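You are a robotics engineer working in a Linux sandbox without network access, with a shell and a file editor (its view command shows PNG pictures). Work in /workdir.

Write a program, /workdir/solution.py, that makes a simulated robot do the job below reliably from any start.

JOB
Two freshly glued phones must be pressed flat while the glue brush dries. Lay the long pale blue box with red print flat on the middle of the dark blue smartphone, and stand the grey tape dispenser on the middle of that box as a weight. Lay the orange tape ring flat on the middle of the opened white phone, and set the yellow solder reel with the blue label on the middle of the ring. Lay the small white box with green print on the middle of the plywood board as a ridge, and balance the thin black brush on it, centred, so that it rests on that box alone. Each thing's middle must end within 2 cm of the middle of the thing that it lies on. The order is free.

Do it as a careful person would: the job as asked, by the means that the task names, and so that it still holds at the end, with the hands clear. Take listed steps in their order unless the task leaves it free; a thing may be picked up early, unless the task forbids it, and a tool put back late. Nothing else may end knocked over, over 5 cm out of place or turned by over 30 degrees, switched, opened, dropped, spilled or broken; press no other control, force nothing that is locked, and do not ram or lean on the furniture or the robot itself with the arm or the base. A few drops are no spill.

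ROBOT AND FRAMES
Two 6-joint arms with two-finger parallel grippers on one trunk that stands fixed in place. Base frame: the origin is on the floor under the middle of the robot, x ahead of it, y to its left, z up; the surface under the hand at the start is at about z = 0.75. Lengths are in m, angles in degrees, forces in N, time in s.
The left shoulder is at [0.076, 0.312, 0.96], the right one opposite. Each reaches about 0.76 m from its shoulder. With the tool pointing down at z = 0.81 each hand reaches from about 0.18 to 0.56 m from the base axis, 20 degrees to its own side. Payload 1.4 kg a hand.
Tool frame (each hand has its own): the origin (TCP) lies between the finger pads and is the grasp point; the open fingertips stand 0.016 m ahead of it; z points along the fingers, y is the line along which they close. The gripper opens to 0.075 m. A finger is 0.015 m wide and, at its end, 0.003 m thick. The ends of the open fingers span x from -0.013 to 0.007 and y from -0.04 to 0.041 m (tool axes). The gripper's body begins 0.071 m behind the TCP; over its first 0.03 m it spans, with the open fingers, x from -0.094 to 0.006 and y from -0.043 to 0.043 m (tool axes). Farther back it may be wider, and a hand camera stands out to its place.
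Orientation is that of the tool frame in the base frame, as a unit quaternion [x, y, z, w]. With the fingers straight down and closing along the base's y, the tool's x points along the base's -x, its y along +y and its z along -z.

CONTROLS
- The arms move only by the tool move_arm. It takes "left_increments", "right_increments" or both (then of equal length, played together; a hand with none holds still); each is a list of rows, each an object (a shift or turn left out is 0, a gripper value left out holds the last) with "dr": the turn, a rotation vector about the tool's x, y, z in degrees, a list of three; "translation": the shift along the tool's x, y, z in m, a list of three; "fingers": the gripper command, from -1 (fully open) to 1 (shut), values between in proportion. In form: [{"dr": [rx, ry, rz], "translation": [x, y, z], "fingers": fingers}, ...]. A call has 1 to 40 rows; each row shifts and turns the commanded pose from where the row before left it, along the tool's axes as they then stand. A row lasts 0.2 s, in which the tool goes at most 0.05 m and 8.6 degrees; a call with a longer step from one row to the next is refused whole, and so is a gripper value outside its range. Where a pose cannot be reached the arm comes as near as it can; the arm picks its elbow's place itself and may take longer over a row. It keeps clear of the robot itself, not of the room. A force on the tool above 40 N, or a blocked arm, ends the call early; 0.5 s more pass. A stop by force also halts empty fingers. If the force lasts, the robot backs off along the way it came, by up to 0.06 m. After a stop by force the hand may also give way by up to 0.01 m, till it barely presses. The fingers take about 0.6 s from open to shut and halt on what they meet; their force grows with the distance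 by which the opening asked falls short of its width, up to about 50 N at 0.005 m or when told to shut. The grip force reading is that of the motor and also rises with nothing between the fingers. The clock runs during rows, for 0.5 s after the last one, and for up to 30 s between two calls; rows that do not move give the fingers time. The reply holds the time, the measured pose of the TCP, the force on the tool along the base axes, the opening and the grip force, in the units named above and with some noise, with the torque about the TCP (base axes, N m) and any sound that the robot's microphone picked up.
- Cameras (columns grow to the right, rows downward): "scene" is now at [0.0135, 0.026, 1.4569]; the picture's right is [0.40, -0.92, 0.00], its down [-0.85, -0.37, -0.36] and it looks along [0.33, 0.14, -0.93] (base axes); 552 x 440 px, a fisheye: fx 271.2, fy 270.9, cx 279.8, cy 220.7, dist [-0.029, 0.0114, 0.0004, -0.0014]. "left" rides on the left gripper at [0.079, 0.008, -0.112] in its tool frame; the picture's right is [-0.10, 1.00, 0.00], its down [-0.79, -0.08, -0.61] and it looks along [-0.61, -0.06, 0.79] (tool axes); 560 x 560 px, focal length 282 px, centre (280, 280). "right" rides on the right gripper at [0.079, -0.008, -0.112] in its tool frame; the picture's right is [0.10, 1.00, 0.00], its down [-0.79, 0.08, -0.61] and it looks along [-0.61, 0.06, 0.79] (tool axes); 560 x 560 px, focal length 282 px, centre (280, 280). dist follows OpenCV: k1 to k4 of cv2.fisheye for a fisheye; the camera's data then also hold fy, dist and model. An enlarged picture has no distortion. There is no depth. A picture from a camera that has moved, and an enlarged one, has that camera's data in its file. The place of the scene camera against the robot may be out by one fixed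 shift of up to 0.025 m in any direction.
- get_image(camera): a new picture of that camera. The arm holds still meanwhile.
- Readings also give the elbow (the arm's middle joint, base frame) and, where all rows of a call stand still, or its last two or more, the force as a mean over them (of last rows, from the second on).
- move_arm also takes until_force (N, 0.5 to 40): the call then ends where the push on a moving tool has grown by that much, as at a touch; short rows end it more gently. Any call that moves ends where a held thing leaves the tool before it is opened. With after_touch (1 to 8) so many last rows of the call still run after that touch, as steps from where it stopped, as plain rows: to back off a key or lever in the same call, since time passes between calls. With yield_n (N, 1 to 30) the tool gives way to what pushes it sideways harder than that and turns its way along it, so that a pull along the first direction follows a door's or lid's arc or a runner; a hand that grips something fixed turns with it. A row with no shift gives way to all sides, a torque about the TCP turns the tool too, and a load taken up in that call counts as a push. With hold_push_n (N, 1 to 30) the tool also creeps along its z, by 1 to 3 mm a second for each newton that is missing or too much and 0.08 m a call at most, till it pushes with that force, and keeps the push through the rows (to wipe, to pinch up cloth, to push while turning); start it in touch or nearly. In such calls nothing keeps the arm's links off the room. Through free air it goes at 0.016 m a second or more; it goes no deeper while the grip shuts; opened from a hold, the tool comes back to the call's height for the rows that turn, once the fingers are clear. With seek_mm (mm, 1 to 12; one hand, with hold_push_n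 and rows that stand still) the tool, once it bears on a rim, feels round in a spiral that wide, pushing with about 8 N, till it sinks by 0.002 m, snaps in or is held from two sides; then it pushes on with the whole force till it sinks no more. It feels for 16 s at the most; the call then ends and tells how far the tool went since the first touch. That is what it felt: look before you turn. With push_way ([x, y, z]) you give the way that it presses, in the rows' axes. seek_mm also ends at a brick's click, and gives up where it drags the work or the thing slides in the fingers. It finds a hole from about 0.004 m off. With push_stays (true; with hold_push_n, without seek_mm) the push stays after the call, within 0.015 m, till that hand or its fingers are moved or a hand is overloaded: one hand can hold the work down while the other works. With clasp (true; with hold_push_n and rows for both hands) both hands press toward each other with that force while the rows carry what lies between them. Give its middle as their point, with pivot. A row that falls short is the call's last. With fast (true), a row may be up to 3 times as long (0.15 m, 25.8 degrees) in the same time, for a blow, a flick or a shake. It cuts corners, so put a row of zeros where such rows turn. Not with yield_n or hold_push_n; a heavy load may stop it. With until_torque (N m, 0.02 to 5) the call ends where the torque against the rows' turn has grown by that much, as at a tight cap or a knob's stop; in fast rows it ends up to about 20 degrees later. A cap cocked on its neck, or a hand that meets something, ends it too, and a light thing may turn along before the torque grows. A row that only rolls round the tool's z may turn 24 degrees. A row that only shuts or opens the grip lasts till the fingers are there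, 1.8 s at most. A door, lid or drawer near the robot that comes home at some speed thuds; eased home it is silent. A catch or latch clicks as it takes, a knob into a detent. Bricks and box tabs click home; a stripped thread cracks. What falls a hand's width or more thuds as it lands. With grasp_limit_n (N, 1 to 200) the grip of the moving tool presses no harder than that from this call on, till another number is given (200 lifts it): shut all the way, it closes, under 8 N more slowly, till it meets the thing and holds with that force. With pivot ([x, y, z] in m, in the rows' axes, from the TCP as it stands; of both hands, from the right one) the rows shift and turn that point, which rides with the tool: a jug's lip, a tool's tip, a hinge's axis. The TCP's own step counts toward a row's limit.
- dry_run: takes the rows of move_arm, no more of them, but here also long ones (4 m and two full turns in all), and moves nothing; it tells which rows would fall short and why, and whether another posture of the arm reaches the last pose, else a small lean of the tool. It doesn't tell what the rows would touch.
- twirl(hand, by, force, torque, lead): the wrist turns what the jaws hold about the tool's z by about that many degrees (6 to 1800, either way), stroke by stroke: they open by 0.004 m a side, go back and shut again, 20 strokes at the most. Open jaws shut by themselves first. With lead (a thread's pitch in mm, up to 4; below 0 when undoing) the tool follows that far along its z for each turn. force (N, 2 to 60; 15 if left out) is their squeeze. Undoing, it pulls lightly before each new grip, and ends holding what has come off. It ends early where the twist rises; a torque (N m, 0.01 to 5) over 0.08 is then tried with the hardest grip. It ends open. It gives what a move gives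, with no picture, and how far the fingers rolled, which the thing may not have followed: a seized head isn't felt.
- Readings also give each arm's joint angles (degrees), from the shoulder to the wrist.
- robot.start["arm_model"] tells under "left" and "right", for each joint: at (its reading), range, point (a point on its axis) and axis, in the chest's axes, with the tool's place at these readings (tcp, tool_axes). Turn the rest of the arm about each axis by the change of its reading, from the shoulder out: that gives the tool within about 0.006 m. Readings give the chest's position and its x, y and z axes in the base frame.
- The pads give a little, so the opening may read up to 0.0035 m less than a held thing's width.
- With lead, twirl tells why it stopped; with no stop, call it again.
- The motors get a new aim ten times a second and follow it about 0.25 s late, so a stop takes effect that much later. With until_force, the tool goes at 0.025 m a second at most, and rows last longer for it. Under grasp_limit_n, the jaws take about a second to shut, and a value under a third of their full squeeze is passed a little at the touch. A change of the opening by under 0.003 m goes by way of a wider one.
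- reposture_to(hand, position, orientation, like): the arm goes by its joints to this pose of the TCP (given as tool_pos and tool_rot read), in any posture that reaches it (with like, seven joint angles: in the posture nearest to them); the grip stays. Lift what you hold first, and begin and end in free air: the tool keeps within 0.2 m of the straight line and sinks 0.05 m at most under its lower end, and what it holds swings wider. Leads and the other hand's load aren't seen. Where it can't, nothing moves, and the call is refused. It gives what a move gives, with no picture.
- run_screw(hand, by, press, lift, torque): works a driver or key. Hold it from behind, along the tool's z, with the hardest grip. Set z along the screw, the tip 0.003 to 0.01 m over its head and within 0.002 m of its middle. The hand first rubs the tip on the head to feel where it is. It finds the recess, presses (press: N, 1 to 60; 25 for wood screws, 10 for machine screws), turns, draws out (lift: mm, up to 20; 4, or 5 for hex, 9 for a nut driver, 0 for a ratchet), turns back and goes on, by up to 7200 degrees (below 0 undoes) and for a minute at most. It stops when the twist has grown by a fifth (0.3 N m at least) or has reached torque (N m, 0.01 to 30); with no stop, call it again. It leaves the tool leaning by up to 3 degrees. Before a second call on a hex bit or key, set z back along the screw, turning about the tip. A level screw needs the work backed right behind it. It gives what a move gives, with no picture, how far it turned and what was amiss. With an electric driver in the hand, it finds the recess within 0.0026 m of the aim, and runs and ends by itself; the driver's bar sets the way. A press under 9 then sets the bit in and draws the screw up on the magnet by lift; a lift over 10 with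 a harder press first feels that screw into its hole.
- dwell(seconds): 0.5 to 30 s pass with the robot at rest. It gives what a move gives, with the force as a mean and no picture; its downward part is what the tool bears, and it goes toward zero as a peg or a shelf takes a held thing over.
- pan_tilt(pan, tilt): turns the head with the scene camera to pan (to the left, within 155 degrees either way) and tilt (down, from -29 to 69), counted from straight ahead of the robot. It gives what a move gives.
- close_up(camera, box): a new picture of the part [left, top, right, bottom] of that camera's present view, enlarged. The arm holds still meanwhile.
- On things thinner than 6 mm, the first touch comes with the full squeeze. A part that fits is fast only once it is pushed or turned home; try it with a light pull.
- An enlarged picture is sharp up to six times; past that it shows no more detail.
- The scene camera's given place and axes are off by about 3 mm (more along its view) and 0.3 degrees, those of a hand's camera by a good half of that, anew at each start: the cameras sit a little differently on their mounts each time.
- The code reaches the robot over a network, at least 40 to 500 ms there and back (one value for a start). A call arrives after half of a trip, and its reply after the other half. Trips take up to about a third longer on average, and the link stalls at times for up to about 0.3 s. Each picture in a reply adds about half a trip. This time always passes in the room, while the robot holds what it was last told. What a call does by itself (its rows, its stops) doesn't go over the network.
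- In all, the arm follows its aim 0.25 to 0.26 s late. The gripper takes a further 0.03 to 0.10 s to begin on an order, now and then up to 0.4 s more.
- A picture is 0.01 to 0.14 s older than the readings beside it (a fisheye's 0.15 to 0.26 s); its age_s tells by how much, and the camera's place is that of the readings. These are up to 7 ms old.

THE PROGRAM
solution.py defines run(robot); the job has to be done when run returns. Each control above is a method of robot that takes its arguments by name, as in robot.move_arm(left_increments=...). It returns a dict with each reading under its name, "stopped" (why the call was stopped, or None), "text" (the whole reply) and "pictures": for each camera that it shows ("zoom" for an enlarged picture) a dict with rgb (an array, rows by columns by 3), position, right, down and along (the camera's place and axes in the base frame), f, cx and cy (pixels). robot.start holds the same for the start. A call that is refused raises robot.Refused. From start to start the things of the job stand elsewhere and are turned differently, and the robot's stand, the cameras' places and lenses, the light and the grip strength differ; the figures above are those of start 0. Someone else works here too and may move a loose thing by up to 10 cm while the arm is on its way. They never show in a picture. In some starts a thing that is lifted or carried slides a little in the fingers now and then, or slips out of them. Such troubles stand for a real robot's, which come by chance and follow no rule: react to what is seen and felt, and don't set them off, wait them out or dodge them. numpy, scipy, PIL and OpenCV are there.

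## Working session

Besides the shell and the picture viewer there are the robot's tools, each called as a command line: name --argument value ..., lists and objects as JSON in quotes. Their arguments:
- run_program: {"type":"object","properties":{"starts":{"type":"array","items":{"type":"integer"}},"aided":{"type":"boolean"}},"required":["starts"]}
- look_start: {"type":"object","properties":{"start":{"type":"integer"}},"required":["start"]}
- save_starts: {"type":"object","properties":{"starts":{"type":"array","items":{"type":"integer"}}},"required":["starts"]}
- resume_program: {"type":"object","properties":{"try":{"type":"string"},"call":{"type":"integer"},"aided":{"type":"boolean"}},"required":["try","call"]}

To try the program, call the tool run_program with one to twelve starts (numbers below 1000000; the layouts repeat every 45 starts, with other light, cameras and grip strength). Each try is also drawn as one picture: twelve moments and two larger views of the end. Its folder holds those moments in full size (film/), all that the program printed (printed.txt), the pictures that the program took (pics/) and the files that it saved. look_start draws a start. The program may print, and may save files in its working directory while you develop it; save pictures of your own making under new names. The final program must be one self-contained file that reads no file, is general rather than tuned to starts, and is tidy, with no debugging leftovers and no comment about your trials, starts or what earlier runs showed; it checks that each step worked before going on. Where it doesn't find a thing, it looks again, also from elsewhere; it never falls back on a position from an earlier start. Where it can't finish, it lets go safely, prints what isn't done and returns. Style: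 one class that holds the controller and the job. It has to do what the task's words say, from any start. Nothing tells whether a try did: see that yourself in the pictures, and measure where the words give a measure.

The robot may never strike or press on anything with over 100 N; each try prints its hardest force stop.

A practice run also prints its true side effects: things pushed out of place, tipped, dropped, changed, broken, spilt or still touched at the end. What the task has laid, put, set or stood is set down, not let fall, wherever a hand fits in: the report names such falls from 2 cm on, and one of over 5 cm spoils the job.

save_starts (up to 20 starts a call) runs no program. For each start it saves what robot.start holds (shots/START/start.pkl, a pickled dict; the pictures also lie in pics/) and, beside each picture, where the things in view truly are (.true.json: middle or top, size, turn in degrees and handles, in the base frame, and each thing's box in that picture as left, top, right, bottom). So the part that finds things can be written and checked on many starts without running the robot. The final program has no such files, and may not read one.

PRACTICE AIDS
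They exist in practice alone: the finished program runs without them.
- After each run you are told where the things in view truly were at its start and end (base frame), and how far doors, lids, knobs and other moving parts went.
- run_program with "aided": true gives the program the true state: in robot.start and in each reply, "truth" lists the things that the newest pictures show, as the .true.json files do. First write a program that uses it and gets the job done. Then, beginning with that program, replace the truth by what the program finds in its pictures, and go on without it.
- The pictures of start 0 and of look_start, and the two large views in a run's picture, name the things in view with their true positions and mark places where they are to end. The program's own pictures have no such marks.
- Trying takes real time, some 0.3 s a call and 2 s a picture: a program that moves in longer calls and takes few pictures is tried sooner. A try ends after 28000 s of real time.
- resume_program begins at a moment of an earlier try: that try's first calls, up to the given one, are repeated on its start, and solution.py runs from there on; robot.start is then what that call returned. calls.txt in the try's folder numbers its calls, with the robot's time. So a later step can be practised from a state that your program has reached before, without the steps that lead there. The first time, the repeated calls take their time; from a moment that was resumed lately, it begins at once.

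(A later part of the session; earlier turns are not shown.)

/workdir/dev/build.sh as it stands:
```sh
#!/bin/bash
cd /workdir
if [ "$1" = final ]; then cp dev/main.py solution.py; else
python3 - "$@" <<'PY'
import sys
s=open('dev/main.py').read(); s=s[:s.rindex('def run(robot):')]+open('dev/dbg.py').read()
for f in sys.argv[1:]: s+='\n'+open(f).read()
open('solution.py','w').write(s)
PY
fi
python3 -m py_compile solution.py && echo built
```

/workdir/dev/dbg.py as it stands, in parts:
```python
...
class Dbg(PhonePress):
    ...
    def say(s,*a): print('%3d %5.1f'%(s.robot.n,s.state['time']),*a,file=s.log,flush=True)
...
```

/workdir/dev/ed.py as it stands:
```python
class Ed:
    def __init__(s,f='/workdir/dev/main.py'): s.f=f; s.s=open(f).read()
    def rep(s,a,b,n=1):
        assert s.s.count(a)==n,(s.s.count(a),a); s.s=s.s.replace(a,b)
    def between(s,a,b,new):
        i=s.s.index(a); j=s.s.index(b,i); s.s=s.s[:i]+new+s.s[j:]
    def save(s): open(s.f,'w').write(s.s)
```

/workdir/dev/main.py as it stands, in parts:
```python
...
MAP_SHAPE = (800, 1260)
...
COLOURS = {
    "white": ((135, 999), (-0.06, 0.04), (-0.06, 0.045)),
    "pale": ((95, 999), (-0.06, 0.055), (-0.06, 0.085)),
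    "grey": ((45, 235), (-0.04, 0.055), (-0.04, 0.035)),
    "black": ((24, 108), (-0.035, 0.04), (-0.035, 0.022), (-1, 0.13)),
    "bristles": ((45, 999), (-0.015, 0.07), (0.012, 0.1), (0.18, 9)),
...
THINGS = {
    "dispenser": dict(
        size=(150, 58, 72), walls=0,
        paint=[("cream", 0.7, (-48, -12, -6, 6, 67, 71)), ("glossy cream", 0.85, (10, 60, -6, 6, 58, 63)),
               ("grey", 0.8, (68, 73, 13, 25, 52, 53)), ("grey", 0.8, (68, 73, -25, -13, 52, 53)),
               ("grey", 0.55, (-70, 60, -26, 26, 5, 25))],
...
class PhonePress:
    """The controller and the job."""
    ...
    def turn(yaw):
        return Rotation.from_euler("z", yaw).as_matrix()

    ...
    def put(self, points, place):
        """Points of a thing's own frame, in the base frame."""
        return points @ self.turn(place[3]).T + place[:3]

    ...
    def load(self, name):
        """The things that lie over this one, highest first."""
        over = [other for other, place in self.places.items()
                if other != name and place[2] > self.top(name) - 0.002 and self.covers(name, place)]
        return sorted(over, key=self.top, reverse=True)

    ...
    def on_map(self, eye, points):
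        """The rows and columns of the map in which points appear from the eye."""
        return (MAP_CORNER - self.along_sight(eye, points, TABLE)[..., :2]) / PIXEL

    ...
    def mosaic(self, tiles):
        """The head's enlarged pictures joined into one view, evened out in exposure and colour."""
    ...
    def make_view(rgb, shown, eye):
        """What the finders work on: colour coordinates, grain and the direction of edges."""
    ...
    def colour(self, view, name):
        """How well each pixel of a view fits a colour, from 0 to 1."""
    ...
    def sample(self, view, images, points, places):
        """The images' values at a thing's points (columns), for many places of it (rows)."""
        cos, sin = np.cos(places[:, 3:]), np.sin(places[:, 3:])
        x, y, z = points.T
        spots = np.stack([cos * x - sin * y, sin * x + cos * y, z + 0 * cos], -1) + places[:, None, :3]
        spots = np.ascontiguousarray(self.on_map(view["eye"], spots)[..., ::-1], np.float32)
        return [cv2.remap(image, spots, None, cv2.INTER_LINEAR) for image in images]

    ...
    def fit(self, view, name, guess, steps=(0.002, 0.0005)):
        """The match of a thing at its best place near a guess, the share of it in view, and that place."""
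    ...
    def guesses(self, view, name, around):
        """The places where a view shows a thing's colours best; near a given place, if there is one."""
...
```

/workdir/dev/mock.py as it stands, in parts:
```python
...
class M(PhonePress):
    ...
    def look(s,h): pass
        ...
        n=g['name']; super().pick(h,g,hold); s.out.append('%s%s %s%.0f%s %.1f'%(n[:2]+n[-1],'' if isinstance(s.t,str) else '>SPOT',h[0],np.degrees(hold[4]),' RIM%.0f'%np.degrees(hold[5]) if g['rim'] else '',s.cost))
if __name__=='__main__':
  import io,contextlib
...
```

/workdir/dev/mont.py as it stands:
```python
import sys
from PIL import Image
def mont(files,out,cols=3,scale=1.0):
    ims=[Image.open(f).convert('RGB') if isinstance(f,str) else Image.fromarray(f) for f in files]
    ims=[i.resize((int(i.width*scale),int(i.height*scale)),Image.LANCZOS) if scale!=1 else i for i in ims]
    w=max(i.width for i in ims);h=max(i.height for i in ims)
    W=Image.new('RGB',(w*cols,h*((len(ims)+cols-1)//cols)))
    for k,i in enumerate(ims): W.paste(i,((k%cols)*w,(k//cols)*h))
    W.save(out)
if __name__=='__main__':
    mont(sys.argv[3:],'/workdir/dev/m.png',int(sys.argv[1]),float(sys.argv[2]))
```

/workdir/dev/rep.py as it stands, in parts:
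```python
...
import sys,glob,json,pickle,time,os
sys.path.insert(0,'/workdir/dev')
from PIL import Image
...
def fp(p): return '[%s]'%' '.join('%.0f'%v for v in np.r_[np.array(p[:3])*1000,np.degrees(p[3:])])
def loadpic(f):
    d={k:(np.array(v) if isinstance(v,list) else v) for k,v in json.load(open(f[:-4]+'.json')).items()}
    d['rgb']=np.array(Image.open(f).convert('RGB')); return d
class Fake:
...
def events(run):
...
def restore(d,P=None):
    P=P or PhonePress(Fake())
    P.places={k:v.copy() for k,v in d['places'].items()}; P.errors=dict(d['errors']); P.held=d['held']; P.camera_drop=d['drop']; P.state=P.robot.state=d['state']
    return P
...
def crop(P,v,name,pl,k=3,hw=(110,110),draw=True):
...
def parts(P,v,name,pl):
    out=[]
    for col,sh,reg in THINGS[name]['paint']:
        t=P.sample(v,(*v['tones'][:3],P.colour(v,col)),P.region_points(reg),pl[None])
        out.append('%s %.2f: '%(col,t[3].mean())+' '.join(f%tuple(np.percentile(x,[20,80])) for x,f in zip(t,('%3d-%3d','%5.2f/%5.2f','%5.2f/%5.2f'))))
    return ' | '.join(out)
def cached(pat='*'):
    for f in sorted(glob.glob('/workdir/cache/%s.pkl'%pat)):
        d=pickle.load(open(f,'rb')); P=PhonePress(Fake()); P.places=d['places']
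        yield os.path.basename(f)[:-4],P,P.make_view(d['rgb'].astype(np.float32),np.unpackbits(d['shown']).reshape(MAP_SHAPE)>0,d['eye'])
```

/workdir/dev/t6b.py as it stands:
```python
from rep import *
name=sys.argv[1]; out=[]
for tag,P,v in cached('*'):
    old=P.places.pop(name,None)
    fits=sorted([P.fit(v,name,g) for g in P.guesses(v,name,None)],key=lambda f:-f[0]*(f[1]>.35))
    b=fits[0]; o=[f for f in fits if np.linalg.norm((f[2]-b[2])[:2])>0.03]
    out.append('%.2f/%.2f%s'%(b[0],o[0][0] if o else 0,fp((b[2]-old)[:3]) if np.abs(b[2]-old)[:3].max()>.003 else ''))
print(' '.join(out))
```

```bash
cd /workdir/dev && mkdir -p /tmp/bb && cp rep.py mont.py t6b.py /tmp/bb/ && cp /tmp/main_before.py /tmp/bb/main.py && sed -i "s#/workdir/dev#/tmp/bb#" /tmp/bb/rep.py && (cd /tmp/bb && python3 t6b.py dispenser) & cd /workdir/dev && cat > t9.py <<'EOF'
from rep import *
ims=[]
for pat in ['*140_242','*144_436','*137_293','*136_306']:
  for tag,P,v in cached(pat):
    old=P.places.pop('dispenser')
    f=P.fit(v,'dispenser',old)
    print(tag,fp(old),f[:2],fp(f[2]-old),parts(P,v,'dispenser',f[2]),[fp(g) for g in P.guesses(v,'dispenser',None)][:4])
    ims.append(crop(P,v,'dispenser',f[2],2,draw=2))
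Image.fromarray(np.hstack(ims)).save('/tmp/a.png')
EOF
python3 t9.py; wait
```

```text
011_start140_242 [563 98 783 -69] (np.float64(1.289315721655501), np.float32(1.0)) [2 1 0 -1] cream 0.62: 186-214 -0.01/ 0.00 -0.00/ 0.11 | glossy cream 1.00: 182-186 -0.00/ 0.02  0.11/ 0.11 | grey 0.74: 139-178  0.01/ 0.03  0.00/ 0.04 | grey 0.85: 129-160  0.00/ 0.02  0.00/ 0.03 | grey 0.74:  98-147  0.00/ 0.03 -0.00/ 0.09 ['[566 101 783 125]', '[779 -149 750 140]', '[797 -152 750 90]', '[764 -149 750 140]']
011_start144_436 [575 110 783 -70] (np.float64(1.4444881104024518), np.float32(1.0)) [6 6 0 3] cream 0.87: 202-237 -0.00/ 0.02  0.04/ 0.11 | glossy cream 1.00: 190-201  0.02/ 0.03  0.11/ 0.12 | grey 0.97: 137-216 -0.00/-0.00  0.00/ 0.01 | grey 0.97: 158-203 -0.01/-0.00  0.00/ 0.00 | grey 0.72:  93-149 -0.00/ 0.03 -0.00/ 0.08 ['[580 115 783 125]', '[794 -143 750 140]', '[779 -143 750 140]', '[812 -146 750 90]']
011_start137_293 [569 61 783 -80] (np.float64(1.247658891398457), np.float32(1.0)) [-2 -10 0 4] cream 0.70: 205-230 -0.01/ 0.00  0.00/ 0.10 | glossy cream 0.95: 163-169  0.03/ 0.04  0.12/ 0.12 | grey 1.00: 171-189  0.00/ 0.00 -0.00/ 0.00 | grey 1.00: 156-186  0.00/ 0.00 -0.00/ 0.00 | grey 0.79: 100-144  0.00/ 0.03 -0.00/ 0.03 ['[788 -188 750 145]', '[803 -191 750 90]', '[773 -188 750 140]', '[572 44 783 285]']
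011_start136_306 [561 107 783 -43] (np.float64(1.402143746281275), np.float32(1.0)) [9 -7 0 2] cream 1.00: 186-246  0.01/ 0.03  0.09/ 0.11 | glossy cream 1.00: 169-176  0.03/ 0.03  0.12/ 0.12 | grey 1.00: 147-201 -0.01/-0.00 -0.00/ 0.00 | grey 0.99: 160-202 -0.01/-0.00 -0.00/ 0.00 | grey 0.70:  94-165 -0.01/ 0.02 -0.00/ 0.09 ['[569 95 783 325]', '[560 107 783 150]', '[773 -143 750 135]', '[800 -128 750 150]']
1.56/1.09 1.58/1.17 1.67/1.06 1.62/1.06 1.59/1.05 1.55/1.03 1.59/1.05 1.60/1.02 1.58/1.03 1.47/1.01 1.59/1.19[-9 -0 0] 1.62/1.01 1.57/1.12[6 -1 0] 1.55/1.09 1.64/1.07 1.62/1.04 1.65/1.07 1.49/1.07 1.58/1.03 1.40/1.03[9 -7 0] 1.64/1.07 1.29/1.02[3 -15 0] 1.66/1.05 1.38/1.03 1.57/1.01 1.19/1.09[-11 5 0] 1.68/1.17 1.41/1.00 1.57/1.08 1.23/0.98[-5 4 0]
```

View /tmp/a.png

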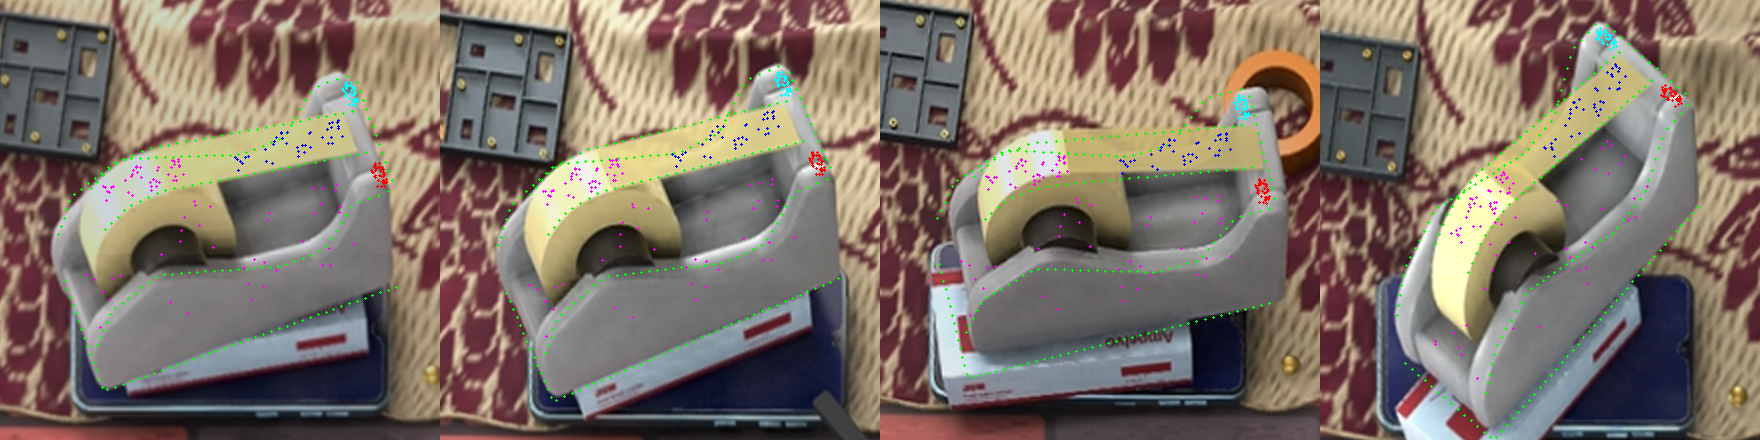

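```bash
cd /workdir/dev && mkdir -p /workdir/cache2 && cat > c2.py <<'EOF'
# cache first and last head views of aided runs, with true places in the program's frame
from rep import *
for run in sorted(glob.glob('/workdir/runs/02[02]_*'))[int(sys.argv[1])::2]:
    run=os.path.basename(run); ev=[d for d in events(run) if d['tag']=='survey']
    for k in (1,-1):
        d=ev[k]; P=restore(d); v=P.mosaic([loadpic(f) for f in d['files']]); T=d['truth']
        off=np.median([P.places[n][:2]-T[n]['centre'][:2] for n in ('smartphone','board','blue box','white box','ring','white phone') if n in T and n in P.places],0)
        true={}
        for n,t in T.items():
            if n in P.places:
                yaw=np.radians(t['yaw']+{'dispenser':180,'brush':180,'reel':-90,'smartphone':90}.get(n,0))
                true[n]=np.r_[t['centre'][:2]+off,P.places[n][2],yaw]
        pickle.dump(dict(places=P.places,true=true,rgb=v['rgb'].clip(0,255).astype(np.uint8),shown=np.packbits(v['shown']),eye=v['eye']),open('/workdir/cache2/%s_%03d.pkl'%(run,d['n']),'wb'))
EOF
python3 c2.py 0 & python3 c2.py 1; wait; ls ../cache2 | wc -l
cat > t9.py <<'EOF'
from rep import *
ims=[]
for f in sorted(glob.glob('/workdir/cache2/*.pkl'))[16:24]:
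    d=pickle.load(open(f,'rb')); P=PhonePress(Fake()); P.places=d['places']; v=P.make_view(d['rgb'].astype(np.float32),np.unpackbits(d['shown']).reshape(MAP_SHAPE)>0,d['eye'])
    ims.append(crop(P,v,'dispenser',d['true']['dispenser'],2,draw=1))
Image.fromarray(np.vstack([np.hstack(ims[0::2]),np.hstack(ims[1::2])])).save('/tmp/a.png')
EOF
python3 t9.py
```

```text
36
```

View /tmp/a.png

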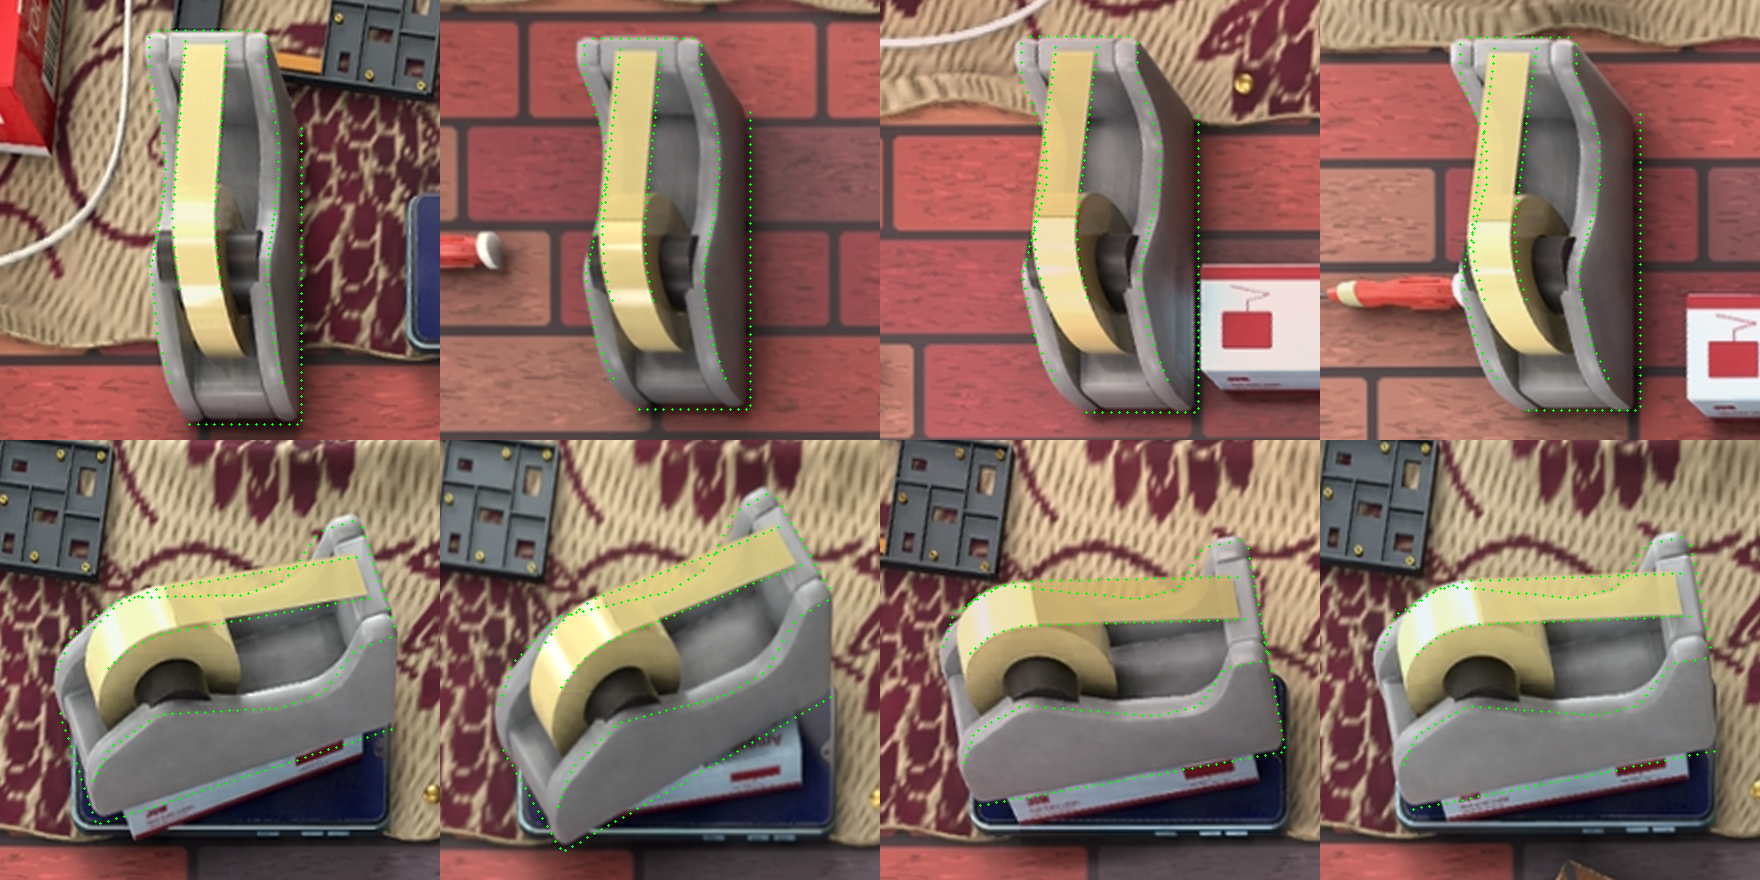

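```bash
cd /workdir/dev && cat > t11.py <<'EOF'
from rep import *
import copy
V=[]
for f in sorted(glob.glob('/workdir/cache2/*.pkl')):
    d=pickle.load(open(f,'rb')); P=PhonePress(Fake()); P.places=d['places']; v=P.make_view(d['rgb'].astype(np.float32),np.unpackbits(d['shown']).reshape(MAP_SHAPE)>0,d['eye'])
    for c in ('cream','glossy cream','grey'): P.colour(v,c)
    v['rgb']=None
    V.append((P,v,d['true']['dispenser']))
def ev(tag):
    rng=np.random.default_rng(0); E=[];S=[]
    for P,v,t in V:
        for g in ((-.009,.004,0,.03),(.009,-.004,0,-.03)):
            s,_,p=P.fit(v,'dispenser',t+np.r_[P.turn(t[3])@g[:3],g[3]]); E.append(np.r_[(p-t)[:3]@P.turn(t[3])*1000][:2]); S.append(s)
    E=np.array(E).reshape(-1,2,2,2); S=np.array(S).reshape(-1,2,2)
    for k in (0,1):
        e=E[:,k].reshape(-1,2); print(tag,'start' if k==0 else 'onbox','mean',e.mean(0),'sd',e.std(0),'max',np.abs(e).max(0),'score min %.2f mean %.2f'%(S[:,k].min(),S[:,k].mean()),flush=True)
def edge(line):
    T=THINGS['dispenser']; old=T['lines']; out=[]
    L=np.array(line)/1000; pts=[];ways=[]
    for a,b in zip(L,L[1:]):
        n=max(1,round(np.linalg.norm(b-a)/.002)); pts+=[a+(b-a)*(i+.5)/n for i in range(n)]; ways+=[(b-a)/np.linalg.norm(b-a)]*n
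    pts,ways=np.array(pts),np.array(ways)
    for P,v,t in V:
        s,e=(P.on_map(v['eye'],P.put(p,t)) for p in (pts,pts+.001*ways)); a=2*np.arctan2(*(e-s).T[::-1])
        f,g=P.sample(v,v['edges'],pts,t[None]); out.append(-(f*np.cos(a)+g*np.sin(a)).mean())
    return np.array(out).reshape(-1,2).mean(0)
if __name__=='__main__':
    ev('now')
    for tag,ys in (('mid',(-9,9)),('left',(11,22)),('right',(-22,-11))):
        R=[(edge([(x,ys[0],z),(x,ys[1],z)]),x,z) for x in range(-78,80,2) for z in range(10,76,3)]
        R.sort(key=lambda r:-r[0].mean()); seen=[]
        for r in R[:120]:
            if all(abs(r[1]-q[1])>7 for q in seen): seen.append(r); print(tag,r)
EOF
python3 t11.py
```

```text
now start mean [-1.04  1.92] sd [3.54 2.11] max [11.  6.] score min 1.52 mean 1.59
now onbox mean [-0.51  0.97] sd [1.12 0.8 ] max [3.49 2.34] score min 1.38 mean 1.43
mid (array([0.55, 0.47]), -76, 10)
mid (array([0.44, 0.43]), 74, 55)
mid (array([0.4, 0.4]), -62, 37)
mid (array([0.38, 0.16]), 66, 64)
mid (array([0.  , 0.42]), 6, 46)
mid (array([0.02, 0.36]), 58, 31)
left (array([0.27, 0.47]), -76, 10)
left (array([0.34, 0.28]), 74, 55)
left (array([0.19, 0.18]), -68, 10)
left (array([ 0.37, -0.06]), -48, 10)
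left (array([0.08, 0.19]), -22, 52)
left (array([0.  , 0.19]), -58, 31)
left (array([0.16, 0.01]), -8, 49)
left (array([-0.05,  0.21]), 4, 22)
left (array([0.01, 0.11]), 54, 64)
right (array([0.41, 0.5 ]), -76, 13)
right (array([0.27, 0.28]), 74, 55)
right (array([0.08, 0.35]), 58, 55)
right (array([0.23, 0.16]), 66, 67)
right (array([0.1 , 0.27]), -12, 46)
right (array([-0.05,  0.33]), -68, 46)
```

```bash
cd /workdir/dev && cat > t12.py <<'EOF'
from t11 import *
T=THINGS['dispenser']; base=copy.deepcopy(T)
def var(tag,lines=(),paint=(),drop=0):
    T['lines']=base['lines'][:len(base['lines'])-drop]+list(lines); T['paint']=base['paint']+list(paint); ev(tag)
back=[(-76,-25,10),(-76,25,10)]; front=[(75,-25,53),(75,25,53)]; roll=[(-62,-9,37),(-62,9,37)]; end=[(70,-9,55),(70,9,55)]
COLOURS['dark']=((0,100),(-.05,.1),(-.05,.1))
if sys.argv[1]=='0':
    var('back',[back]); var('back+roll+end',[back,roll,end]); var('x2',[back,back,front,roll,roll,end])
else:
    for x0,x1 in ((-40,-22),(-36,-26),(-32,-18)):
        var('hub%d'%x0,[back,roll],[('dark',.4,(x0,x1,-21,21,50,52))])
EOF
python3 t12.py 0 > /tmp/o0 & python3 t12.py 1; wait; cat /tmp/o0
```

```text
hub-40 start mean [-0.14  1.42] sd [1.83 1.77] max [6. 5.] score min 1.34 mean 1.44
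hub-40 onbox mean [-0.9  -4.48] sd [1.57 2.75] max [6.43 8.38] score min 1.16 mean 1.23
hub-36 start mean [-0.33  1.35] sd [2.38 1.75] max [7. 5.] score min 1.34 mean 1.44
hub-36 onbox mean [-0.85 -4.16] sd [1.49 2.56] max [6.43 8.38] score min 1.17 mean 1.23
hub-32 start mean [-0.72  1.24] sd [2.46 1.88] max [7.  5.5] score min 1.34 mean 1.43
hub-32 onbox mean [-1.2  -4.49] sd [1.5  2.56] max [6.05 8.5 ] score min 1.16 mean 1.22
back start mean [-0.51  1.96] sd [2.44 2.15] max [7. 7.] score min 1.53 mean 1.59
back onbox mean [-0.37  0.99] sd [1.01 0.83] max [3.49 2.34] score min 1.39 mean 1.45
back+roll+end start mean [0.   1.99] sd [1.82 2.16] max [6. 7.] score min 1.50 mean 1.59
back+roll+end onbox mean [-0.27  0.97] sd [1.15 0.83] max [3.49 2.34] score min 1.39 mean 1.44
x2 start mean [0.18 1.97] sd [1.81 2.13] max [6.  6.5] score min 1.54 mean 1.61
x2 onbox mean [-0.27  0.96] sd [0.94 0.82] max [2.71 2.34] score min 1.40 mean 1.46
```

```bash
cd /workdir/dev && python3 - <<'EOF'
from ed import Ed
e=Ed()
e.rep('''        + [[(75, -25, 53), (75, 25, 53)]]),''','''        + [[(x, -y, z), (x, y, z)] for x, y, z in ((-76, 25, 10), (-62, 9, 37), (70, 9, 55), (75, 25, 53))]),''')
e.save()
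EOF
cat > x_lost.py <<'EOF'
class Y(Dbg):
    failed=()
    def find_again(s,hand,name):
        if s.held and name not in s.failed:
            s.failed+=(name,); s.look(hand); s.say('INJECTED LOSS OF',name); raise RuntimeError('injected loss of '+name)
        super().find_again(hand,name)
def run(robot):
    (Y if int(abs(robot.start['left_tool_pos'][0])*1e4)%2 else X)(robot).run()
EOF
timeout 500 python3 mock.py "[36,8,9,18]" | cut -c1-160; ./build.sh dev/x_slip.py dev/x_lost.py
```

```text
36 rig r45 RIM21 2.0|rel r25 0.0|whx r15 0.4|brh r15 0.1|blx l30 0.7|dir l35 0.6 w0.5 
8 rig>SPOT l45 RIM21 2.1|rig r30 0.1|rel r35 0.2|whx r15 0.4|brh r15 0.1|blx l35 0.9|dir l40 0.4 w0.5 
9 rig l45 0.5|rel r25 0.0|whx l20 0.1|brh r15 0.5|blx l25 0.6|dir l35 0.5 w0.2 
18 rig r45 0.7|rel r25 0.0|whx r15 0.4|brh r15 0.1|blx l25 0.6|dir l35 0.4 w0.0 
built
```

run_program --starts '[244,246,247,249,251,252]' --aided true

```text
start 244: the program ran to its end; ended at 600 s after 436 calls; force stops 0; side effects: none; picture: runs/023_start244/film.png
truly, at the start (base frame, m): blue cable box middle [0.409, 0.143, 0.762], turned 90.0 degrees; blue smartphone middle [0.51, 0.117, 0.754], turned 180.0 degrees; tape dispenser middle [0.369, 0.378, 0.786], turned -180.0 degrees; heat tape roll middle [0.616, 0.126, 0.756], turned 73.0 degrees; opened white phone middle [0.53, -0.1, 0.753], turned 90.0 degrees; solder reel middle [0.58, -0.231, 0.763], turned 90.0 degrees; small white cable box middle [0.398, -0.121, 0.765], turned 90.0 degrees; plywood work board middle [0.287, -0.009, 0.754], turned -86.0 degrees; black board brush middle [0.285, -0.268, 0.758], turned 180.0 degrees; phone battery middle [0.53, -0.128, 0.754], turned 91.0 degrees; dark phone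 mid-frame middle [0.64, 0.245, 0.753], turned 82.0 degrees; pale phone mid-frame middle [0.37, -0.45, 0.753], turned 90.0 degrees; steel parts dish middle [0.692, -0.262, 0.757], turned 90.0 degrees; red screwdriver middle [0.35, 0.511, 0.756], turned 90.0 degrees; iron stand middle [0.733, -0.103, 0.792], turned 90.0 degrees; small green sensor board middle [0.72, 0.16, 0.75], turned 90.0 degrees
truly, at the end (base frame, m): blue cable box middle [0.508, 0.119, 0.771], turned 90.0 degrees; blue smartphone middle [0.51, 0.118, 0.754], turned 180.0 degrees; tape dispenser middle [0.503, 0.123, 0.819], turned 91.0 degrees; heat tape roll middle [0.533, -0.107, 0.762], turned 59.0 degrees; opened white phone middle [0.532, -0.105, 0.753], turned 90.0 degrees; solder reel middle [0.542, -0.102, 0.781], turned 85.0 degrees; small white cable box middle [0.286, -0.008, 0.774], turned 104.0 degrees; plywood work board middle [0.287, -0.009, 0.754], turned -86.0 degrees; black board brush middle [0.285, -0.008, 0.797], turned -76.0 degrees; steel tweezers middle [0.267, -0.44, 0.754], turned 90.0 degrees; tweezers leg middle [0.273, -0.45, 0.754], turned to -0.0 degrees (shut 0.0, open 5.0); red screwdriver middle [0.35, 0.511, 0.756], turned 90.0 degrees; pale phone mid-frame middle [0.37, -0.45, 0.753], turned 90.0 degrees; white adaptor box middle [0.515, -0.55, 0.78], turned 86.0 degrees; phone battery middle [0.535, -0.137, 0.754], turned 90.0 degrees; red glue box middle [0.625, 0.46, 0.81], turned 95.0 degrees
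truly, parts that move: tweezers leg turns from 0 (shut) to 5 (open) degrees: -0 at the start, -0 to -0 on the way, -0 at the end; far board screw turns from 0 (shut) to 360 (open) degrees: 0 at the start, 0 to 0 on the way, 0 at the end; phone louder key slides from 0 (shut) to 1 (open) mm: -0 at the start, -0 to -0 on the way, -0 at the end; phone quieter key slides from 0 (shut) to 1 (open) mm: -0 at the start, -0 to -0 on the way, -0 at the end; phone power key slides from 0 (shut) to 1 (open) mm: -0 at the start, -0 to -0 on the way, -0 at the end; near board screw turns from 0 (shut) to 360 (open) degrees: 0 at the start, 0 to 0 on the way, 0 at the end
Trouble: dropped ring.
Trouble: dropped reel.
Trouble: the right hand meets something on its way down to the reel.
Trouble: dropped white box.
Trouble: the right hand meets something on its way down to the brush.
Trouble: dropped brush.
Trouble: dropped blue box.
Trouble: dropped dispenser.
The job is done.

start 246: the program ran to its end; ended at 498 s after 383 calls; force stops 0; side effects: none; picture: runs/023_start246/film.png
truly, at the start (base frame, m): blue cable box middle [0.456, 0.278, 0.762], turned 90.0 degrees; blue smartphone middle [0.56, 0.117, 0.754], turned 180.0 degrees; tape dispenser middle [0.452, 0.392, 0.786], turned -180.0 degrees; heat tape roll middle [0.674, 0.116, 0.756], turned -94.0 degrees; opened white phone middle [0.58, -0.1, 0.753], turned 90.0 degrees; solder reel middle [0.63, -0.231, 0.763], turned 90.0 degrees; small white cable box middle [0.408, -0.195, 0.765], turned 90.0 degrees; plywood work board middle [0.383, -0.063, 0.754], turned 1.0 degrees; black board brush middle [0.476, -0.349, 0.758], turned 180.0 degrees; red screwdriver middle [0.4, 0.511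, 0.756], turned 90.0 degrees; dark phone mid-frame middle [0.69, 0.245, 0.753], turned 82.0 degrees; phone battery middle [0.58, -0.128, 0.754], turned 91.0 degrees; steel tweezers middle [0.317, -0.44, 0.754], turned 90.0 degrees; tweezers leg middle [0.323, -0.45, 0.754], turned to -0.0 degrees (shut 0.0, open 5.0)
truly, at the end (base frame, m): blue cable box middle [0.556, 0.123, 0.771], turned -80.0 degrees; blue smartphone middle [0.56, 0.117, 0.754], turned -180.0 degrees; tape dispenser middle [0.559, 0.122, 0.819], turned 99.0 degrees; heat tape roll middle [0.585, -0.103, 0.762], turned -92.0 degrees; opened white phone middle [0.58, -0.1, 0.753], turned 90.0 degrees; solder reel middle [0.593, -0.101, 0.781], turned 96.0 degrees; small white cable box middle [0.377, -0.06, 0.774], turned 62.0 degrees; plywood work board middle [0.382, -0.061, 0.754], turned 1.0 degrees; black board brush middle [0.377, -0.063, 0.797], turned -118.0 degrees; steel tweezers middle [0.317, -0.44, 0.754], turned 90.0 degrees; tweezers leg middle [0.323, -0.45, 0.754], turned to -0.0 degrees (shut 0.0, open 5.0); red screwdriver middle [0.4, 0.511, 0.756], turned 90.0 degrees; pale phone mid-frame middle [0.42, -0.45, 0.753], turned 90.0 degrees; white adaptor box middle [0.565, -0.55, 0.78], turned 86.0 degrees
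truly, parts that move: tweezers leg turns from 0 (shut) to 5 (open) degrees: -0 at the start, -0 to -0 on the way, -0 at the end; far board screw turns from 0 (shut) to 360 (open) degrees: 0 at the start, 0 to 0 on the way, 0 at the end; near board screw turns from 0 (shut) to 360 (open) degrees: 0 at the start, 0 to 0 on the way, 0 at the end; phone louder key slides from 0 (shut) to 1 (open) mm: -0 at the start, -0 to -0 on the way, -0 at the end; phone quieter key slides from 0 (shut) to 1 (open) mm: -0 at the start, -0 to -0 on the way, -0 at the end; phone power key slides from 0 (shut) to 1 (open) mm: -0 at the start, -0 to -0 on the way, -0 at the end
Trouble: dropped ring.
Trouble: dropped reel.
Trouble: dropped white box.
Trouble: dropped brush.
Trouble: dropped blue box.
Trouble: dropped dispenser.
The job is done.

start 247: the program ran to its end; ended at 593 s after 494 calls; force stops 0; side effects: none; picture: runs/023_start247/film.png
truly, at the start (base frame, m): blue cable box middle [0.301, 0.273, 0.762], turned 90.0 degrees; blue smartphone middle [0.56, 0.167, 0.754], turned 180.0 degrees; tape dispenser middle [0.432, 0.46, 0.786], turned -180.0 degrees; heat tape roll middle [0.668, 0.093, 0.756], turned -95.0 degrees; opened white phone middle [0.58, -0.05, 0.753], turned 90.0 degrees; solder reel middle [0.63, -0.181, 0.763], turned 90.0 degrees; small white cable box middle [0.486, -0.185, 0.765], turned 90.0 degrees; plywood work board middle [0.349, 0.052, 0.754], turned -128.0 degrees; black board brush middle [0.426, -0.289, 0.758], turned 180.0 degrees; phone battery middle [0.58, -0.078, 0.754], turned 91.0 degrees; steel tweezers middle [0.317, -0.39, 0.754], turned 90.0 degrees; tweezers leg middle [0.323, -0.4, 0.754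], turned to -0.0 degrees (shut 0.0, open 5.0); pale phone mid-frame middle [0.42, -0.4, 0.753], turned 90.0 degrees; dark phone mid-frame middle [0.69, 0.295, 0.753], turned 82.0 degrees; red screwdriver middle [0.4, 0.561, 0.756], turned 90.0 degrees
truly, at the end (base frame, m): blue cable box middle [0.556, 0.17, 0.771], turned 92.0 degrees; blue smartphone middle [0.56, 0.167, 0.754], turned -180.0 degrees; tape dispenser middle [0.556, 0.169, 0.819], turned 101.0 degrees; heat tape roll middle [0.582, -0.053, 0.762], turned -99.0 degrees; opened white phone middle [0.58, -0.05, 0.753], turned 90.0 degrees; solder reel middle [0.587, -0.053, 0.781], turned 94.0 degrees; small white cable box middle [0.347, 0.051, 0.774], turned 30.0 degrees; plywood work board middle [0.349, 0.052, 0.754], turned -128.0 degrees; black board brush middle [0.347, 0.054, 0.797], turned -150.0 degrees; steel tweezers middle [0.317, -0.39, 0.754], turned 90.0 degrees; tweezers leg middle [0.323, -0.4, 0.754], turned to -0.0 degrees (shut 0.0, open 5.0); red screwdriver middle [0.4, 0.561, 0.756], turned 90.0 degrees; pale phone mid-frame middle [0.42, -0.4, 0.753], turned 90.0 degrees; white adaptor box middle [0.565, -0.5, 0.78], turned 86.0 degrees
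truly, parts that move: tweezers leg turns from 0 (shut) to 5 (open) degrees: -0 at the start, -0 to -0 on the way, -0 at the end; phone power key slides from 0 (shut) to 1 (open) mm: -0 at the start, -0 to -0 on the way, -0 at the end; near board screw turns from 0 (shut) to 360 (open) degrees: 0 at the start, 0 to 0 on the way, 0 at the end; far board screw turns from 0 (shut) to 360 (open) degrees: 0 at the start, 0 to 0 on the way, 0 at the end; phone louder key slides from 0 (shut) to 1 (open) mm: -0 at the start, -0 to -0 on the way, -0 at the end
Trouble: injected loss of white phone.
Trouble: injected loss of ring.
Trouble: injected loss of board.
Trouble: injected loss of white box.
Trouble: injected loss of smartphone.
Trouble: injected loss of blue box.
The job is done.

start 249: the program ran to its end; ended at 894 s after 563 calls; force stops 0; side effects: none; picture: runs/023_start249/film.png
truly, at the start (base frame, m): blue cable box middle [0.429, 0.218, 0.762], turned 90.0 degrees; blue smartphone middle [0.61, 0.117, 0.754], turned 180.0 degrees; tape dispenser middle [0.459, 0.34, 0.786], turned -180.0 degrees; heat tape roll middle [0.702, 0.08, 0.756], turned -152.0 degrees; opened white phone middle [0.63, -0.1, 0.753], turned 90.0 degrees; solder reel middle [0.68, -0.231, 0.763], turned 90.0 degrees; small white cable box middle [0.399, -0.282, 0.765], turned 90.0 degrees; plywood work board middle [0.398, -0.028, 0.754], turned 84.0 degrees; black board brush middle [0.503, -0.304, 0.758], turned 180.0 degrees; red screwdriver middle [0.45, 0.511, 0.756], turned 90.0 degrees; steel tweezers middle [0.367, -0.44, 0.754], turned 90.0 degrees; tweezers leg middle [0.373, -0.45, 0.754], turned to -0.0 degrees (shut 0.0, open 5.0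); phone battery middle [0.63, -0.128, 0.754], turned 91.0 degrees; pale phone mid-frame middle [0.47, -0.45, 0.753], turned 90.0 degrees
truly, at the end (base frame, m): blue cable box middle [0.602, 0.123, 0.771], turned -58.0 degrees; blue smartphone middle [0.61, 0.118, 0.754], turned -180.0 degrees; tape dispenser middle [0.599, 0.121, 0.819], turned 121.0 degrees; heat tape roll middle [0.634, -0.099, 0.762], turned -143.0 degrees; opened white phone middle [0.63, -0.1, 0.753], turned 90.0 degrees; solder reel middle [0.639, -0.098, 0.781], turned 88.0 degrees; small white cable box middle [0.396, -0.022, 0.774], turned 15.0 degrees; plywood work board middle [0.398, -0.028, 0.754], turned 84.0 degrees; black board brush middle [0.394, -0.025, 0.797], turned -164.0 degrees; steel tweezers middle [0.367, -0.44, 0.754], turned 90.0 degrees; tweezers leg middle [0.373, -0.45, 0.754], turned to -0.0 degrees (shut 0.0, open 5.0); red screwdriver middle [0.45, 0.511, 0.756], turned 90.0 degrees; pale phone mid-frame middle [0.47, -0.45, 0.753], turned 90.0 degrees
truly, parts that move: tweezers leg turns from 0 (shut) to 5 (open) degrees: -0 at the start, -0 to -0 on the way, -0 at the end; far board screw turns from 0 (shut) to 360 (open) degrees: 0 at the start, 0 to 0 on the way, 0 at the end; phone louder key slides from 0 (shut) to 1 (open) mm: -0 at the start, -0 to -0 on the way, -0 at the end; phone quieter key slides from 0 (shut) to 1 (open) mm: -0 at the start, -0 to -0 on the way, -0 at the end; phone power key slides from 0 (shut) to 1 (open) mm: -0 at the start, -0 to -0 on the way, -0 at the end
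Trouble: injected loss of white phone.
Trouble: injected loss of ring.
Trouble: the ring is not where it was.
Trouble: injected loss of board.
Trouble: injected loss of white box.
Trouble: injected loss of smartphone.
Trouble: injected loss of blue box.
The job is done.

start 251: the program ran to its end; ended at 674 s after 519 calls; force stops 0; side effects: none; picture: runs/023_start251/film.png
truly, at the start (base frame, m): blue cable box middle [0.471, 0.265, 0.762], turned 90.0 degrees; blue smartphone middle [0.56, 0.168, 0.754], turned -180.0 degrees; tape dispenser middle [0.481, 0.37, 0.786], turned -180.0 degrees; heat tape roll middle [0.647, 0.146, 0.756], turned 173.0 degrees; opened white phone middle [0.58, -0.05, 0.753], turned 90.0 degrees; solder reel middle [0.63, -0.181, 0.763], turned 90.0 degrees; small white cable box middle [0.465, -0.121, 0.765], turned 90.0 degrees; plywood work board middle [0.363, 0.067, 0.754], turned -153.0 degrees; black board brush middle [0.532, -0.274, 0.758], turned -180.0 degrees; phone battery middle [0.58, -0.078, 0.754], turned 92.0 degrees; red screwdriver middle [0.4, 0.561, 0.756], turned 90.0 degrees; dark phone mid-frame middle [0.69, 0.295, 0.753], turned 82.0 degrees; tweezers leg middle [0.323, -0.4, 0.754], turned to -0.0 degrees (shut 0.0, open 5.0); steel tweezers middle [0.317, -0.39, 0.754], turned 90.0 degrees; pale phone mid-frame middle [0.42, -0.4, 0.753], turned 90.0 degrees; red glue box middle [0.675, 0.51, 0.81], turned 95.0 degrees
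truly, at the end (base frame, m): blue cable box middle [0.556, 0.162, 0.771], turned 112.0 degrees; blue smartphone middle [0.555, 0.164, 0.754], turned -180.0 degrees; tape dispenser middle [0.557, 0.163, 0.819], turned 111.0 degrees; heat tape roll middle [0.581, -0.05, 0.762], turned 165.0 degrees; opened white phone middle [0.58, -0.05, 0.753], turned 90.0 degrees; solder reel middle [0.586, -0.049, 0.781], turned 96.0 degrees; small white cable box middle [0.364, 0.064, 0.774], turned 47.0 degrees; plywood work board middle [0.363, 0.067, 0.754], turned -153.0 degrees; black board brush middle [0.363, 0.06, 0.797], turned -133.0 degrees; steel tweezers middle [0.317, -0.39, 0.754], turned 90.0 degrees; tweezers leg middle [0.323, -0.4, 0.754], turned to -0.0 degrees (shut 0.0, open 5.0); red screwdriver middle [0.4, 0.561, 0.756], turned 90.0 degrees; pale phone mid-frame middle [0.42, -0.4, 0.753], turned 90.0 degrees; white adaptor box middle [0.565, -0.5, 0.78], turned 86.0 degrees
truly, parts that move: tweezers leg turns from 0 (shut) to 5 (open) degrees: -0 at the start, -0 to -0 on the way, -0 at the end; phone power key slides from 0 (shut) to 1 (open) mm: -0 at the start, -0 to -0 on the way, -0 at the end; near board screw turns from 0 (shut) to 360 (open) degrees: 0 at the start, 0 to 0 on the way, 0 at the end; far board screw turns from 0 (shut) to 360 (open) degrees: 0 at the start, 0 to 0 on the way, 0 at the end; phone louder key slides from 0 (shut) to 1 (open) mm: -0 at the start, -0 to -0 on the way, -0 at the end; phone quieter key slides from 0 (shut) to 1 (open) mm: -0 at the start, -0 to -0 on the way, -0 at the end
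Trouble: injected loss of white phone.
Trouble: injected loss of ring.
Trouble: injected loss of board.
Trouble: injected loss of white box.
Trouble: injected loss of smartphone.
Trouble: injected loss of blue box.
The job is done.

start 252: the program ran to its end; ended at 628 s after 363 calls; force stops 0; side effects: none; picture: runs/023_start252/film.png
truly, at the start (base frame, m): blue cable box middle [0.355, 0.225, 0.762], turned 90.0 degrees; blue smartphone middle [0.51, 0.117, 0.754], turned 180.0 degrees; tape dispenser middle [0.5, 0.272, 0.786], turned -180.0 degrees; heat tape roll middle [0.598, 0.136, 0.756], turned 175.0 degrees; opened white phone middle [0.53, -0.1, 0.753], turned 90.0 degrees; solder reel middle [0.58, -0.231, 0.763], turned 90.0 degrees; small white cable box middle [0.46, -0.261, 0.765], turned 90.0 degrees; plywood work board middle [0.4, 0.0, 0.754], turned 90.0 degrees; black board brush middle [0.338, -0.338, 0.758], turned 180.0 degrees; phone battery middle [0.53, -0.128, 0.754], turned 91.0 degrees; tweezers leg middle [0.273, -0.45, 0.754], turned to -0.0 degrees (shut 0.0, open 5.0); steel tweezers middle [0.267, -0.44, 0.754], turned 90.0 degrees; red screwdriver middle [0.35, 0.511, 0.756], turned 90.0 degrees; dark phone mid-frame middle [0.64, 0.245, 0.753], turned 82.0 degrees; pale phone mid-frame middle [0.37, -0.45, 0.753], turned 90.0 degrees
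truly, at the end (base frame, m): blue cable box middle [0.512, 0.124, 0.771], turned 90.0 degrees; blue smartphone middle [0.51, 0.117, 0.754], turned 180.0 degrees; tape dispenser middle [0.502, 0.121, 0.819], turned 90.0 degrees; heat tape roll middle [0.527, -0.092, 0.762], turned 163.0 degrees; opened white phone middle [0.53, -0.101, 0.753], turned 90.0 degrees; solder reel middle [0.533, -0.092, 0.781], turned 86.0 degrees; small white cable box middle [0.4, -0.003, 0.774], turned 60.0 degrees; plywood work board middle [0.4, 0.0, 0.754], turned 90.0 degrees; black board brush middle [0.399, -0.006, 0.797], turned -120.0 degrees; steel tweezers middle [0.267, -0.44, 0.754], turned 90.0 degrees; tweezers leg middle [0.273, -0.45, 0.754], turned to -0.0 degrees (shut 0.0, open 5.0); red screwdriver middle [0.35, 0.511, 0.756], turned 90.0 degrees; pale phone mid-frame middle [0.37, -0.45, 0.753], turned 90.0 degrees; white adaptor box middle [0.515, -0.55, 0.78], turned 86.0 degrees; phone battery middle [0.529, -0.127, 0.754], turned 91.0 degrees; red glue box middle [0.625, 0.46, 0.81], turned 95.0 degrees
truly, parts that move: tweezers leg turns from 0 (shut) to 5 (open) degrees: -0 at the start, -0 to -0 on the way, -0 at the end; far board screw turns from 0 (shut) to 360 (open) degrees: 0 at the start, 0 to 0 on the way, 0 at the end; phone power key slides from 0 (shut) to 1 (open) mm: -0 at the start, -0 to -0 on the way, -0 at the end
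Trouble: dropped ring.
Trouble: dropped reel.
Trouble: dropped white box.
Trouble: dropped brush.
Trouble: dropped blue box.
Trouble: dropped dispenser.
The job is done.
```

```bash
cd /workdir && grep -B12 "meets something" runs/023_start244/dbg.txt | cut -c1-250; grep -B8 "ring is not where" runs/023_start249/dbg.txt | cut -c1-250
```

```text
102 144.8   plan reel  ring 3.10 left [532 -147 776 315 45 0]
102 144.8   plan reel  ring 0.13 right [537 -155 777 60 15 0]
103 151.3     fingers 72 -> 71.5 0.0 [-1 -0 0 -0 -0 0]
105 155.1     go right [537 -155 867 60 15 0] off [2 -1 4 -0 1 -1] calls 2 slack 1.3 F [-14.4  -3.2  -2. ]
106 155.1   look right 213 212 [-0.   3.7 -3.3] [-9.7  1.5 -1.6] 
106 155.1    track reel True stay 1.39 seen 1.00 best 1.57 [-2 9 0 0]   (-10 -7)
106 155.1   plan reel  ring 0.13 right [537 -155 777 60 15 0]
110 161.2     go right [537 -155 818 60 15 0] off [-3 -1 -4 -0 -0 1] calls 4 slack 2.1 F [ 2.4  0.7 -1.8]
111 161.2   look right 178 180 [-0.2  3.8 -3. ] [-10.3   4.   -1.7] 
111 161.2    track reel True stay 1.27 seen 1.00 best 1.42 [-2 4 0 0]  search 1.46 1.00 [-2 13 0 3] (-10 -7)
111 161.2   plan reel  ring 0.13 right [537 -155 777 60 15 0]
115 167.8     go right [537 -155 778 60 15 0] off [2 1 5 -0 1 -0] calls 4 slack 2.5 F [-5.8 -0.9  6.7]
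115 167.8 TROUBLE RuntimeError('the right hand meets something on its way down to the reel')
--
229 321.9   look right 252 246 [ 1.3  2.7 -3.1] [-8.6  9.3 -2.2] 
229 321.9    track brush True stay 1.44 seen 1.00 best 1.44 [1 0 0 1]  search 1.44 1.00 [1 0 0 1] (-4 0)
229 321.9   plan brush  white box 0.30 right [275 -257 767 -1 15 0]
233 330.6     go right [275 -257 801 -1 15 0] off [3 -0 0 -0 -0 -0] calls 4 slack 1.7 F [ 2.7  0.5 -1.2]
234 330.6   look right 197 196 [ 1.3  2.7 -2.9] [-8.5 10.9 -1.5] 
234 330.6    track brush True stay 1.52 seen 1.00 best 1.46 [1 -1 0 1]   (-4 0)
234 330.6   plan brush  white box 0.30 right [275 -257 767 -1 15 0]
235 333.8       text: right hand out of reach, approached as far as the arm can: row 3 (row 3: the arm would meet the robot's body; short by 0.011 m and 0.0 degrees)
236 334.7       text: right hand out of reach, approached as far as the arm can: row 1 (row 1: the arm would meet the robot's body; short by 0.006 m and 0.0 degrees)
237 335.6       text: right hand out of reach, approached as far as the arm can: row 1 (row 1: the arm would meet the robot's body; short by 0.007 m and 0.0 degrees)
238 336.5       text: right hand out of reach, approached as far as the arm can: row 1 (row 1: the arm would meet the robot's body; short by 0.007 m and 0.0 degrees)
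238 336.5     go right [275 -257 770 -1 15 0] off [2 -0 14 0 1 -0] calls 4 slack 1.7 F [1.1 1.6 2.7]
238 336.5 TROUBLE RuntimeError('the right hand meets something on its way down to the brush')
177 283.3   plan reel  ring 0.20 right [672 -234 770 8 35 0]
181 290.6     go right [672 -234 771 8 35 0] off [-0 0 -2 0 -0 0] calls 4 slack 1.6 F [ 0.6 -0.8  0.2]
182 292.7     fingers 0 -> 50.7 26.0 [-3 -0 -1 -0 -1 -0]
185 297.4     go right [669 -234 788 8 34 -0] off [0 1 1 0 0 -0] calls 2 slack 1.6 F [ 5.3  1.  -2. ]
186 299.5     go right [553 -200 798 7 35 -0] off [-1 -0 -1 0 -0 -0] calls 1 slack 5.6 F [ 8.5  0.5 -4.4]
188 302.8     go right [625 -102 807 7 34 0] off [2 0 1 -0 -0 -0] calls 2 slack 1.7 F [ 0.  -1.3  0. ]
189 302.8   look right 104 105 [-0.3  3.2  3.6] [  9.1 -13.6  -7.4] 
189 302.8    track ring False stay 0.76 seen 0.59 best 0.96 [-8 -2 0 3]  search 0.95 0.66 [-8 -2 0 156] (-0 0)
189 302.8 TROUBLE RuntimeError('the ring is not where it was')
```

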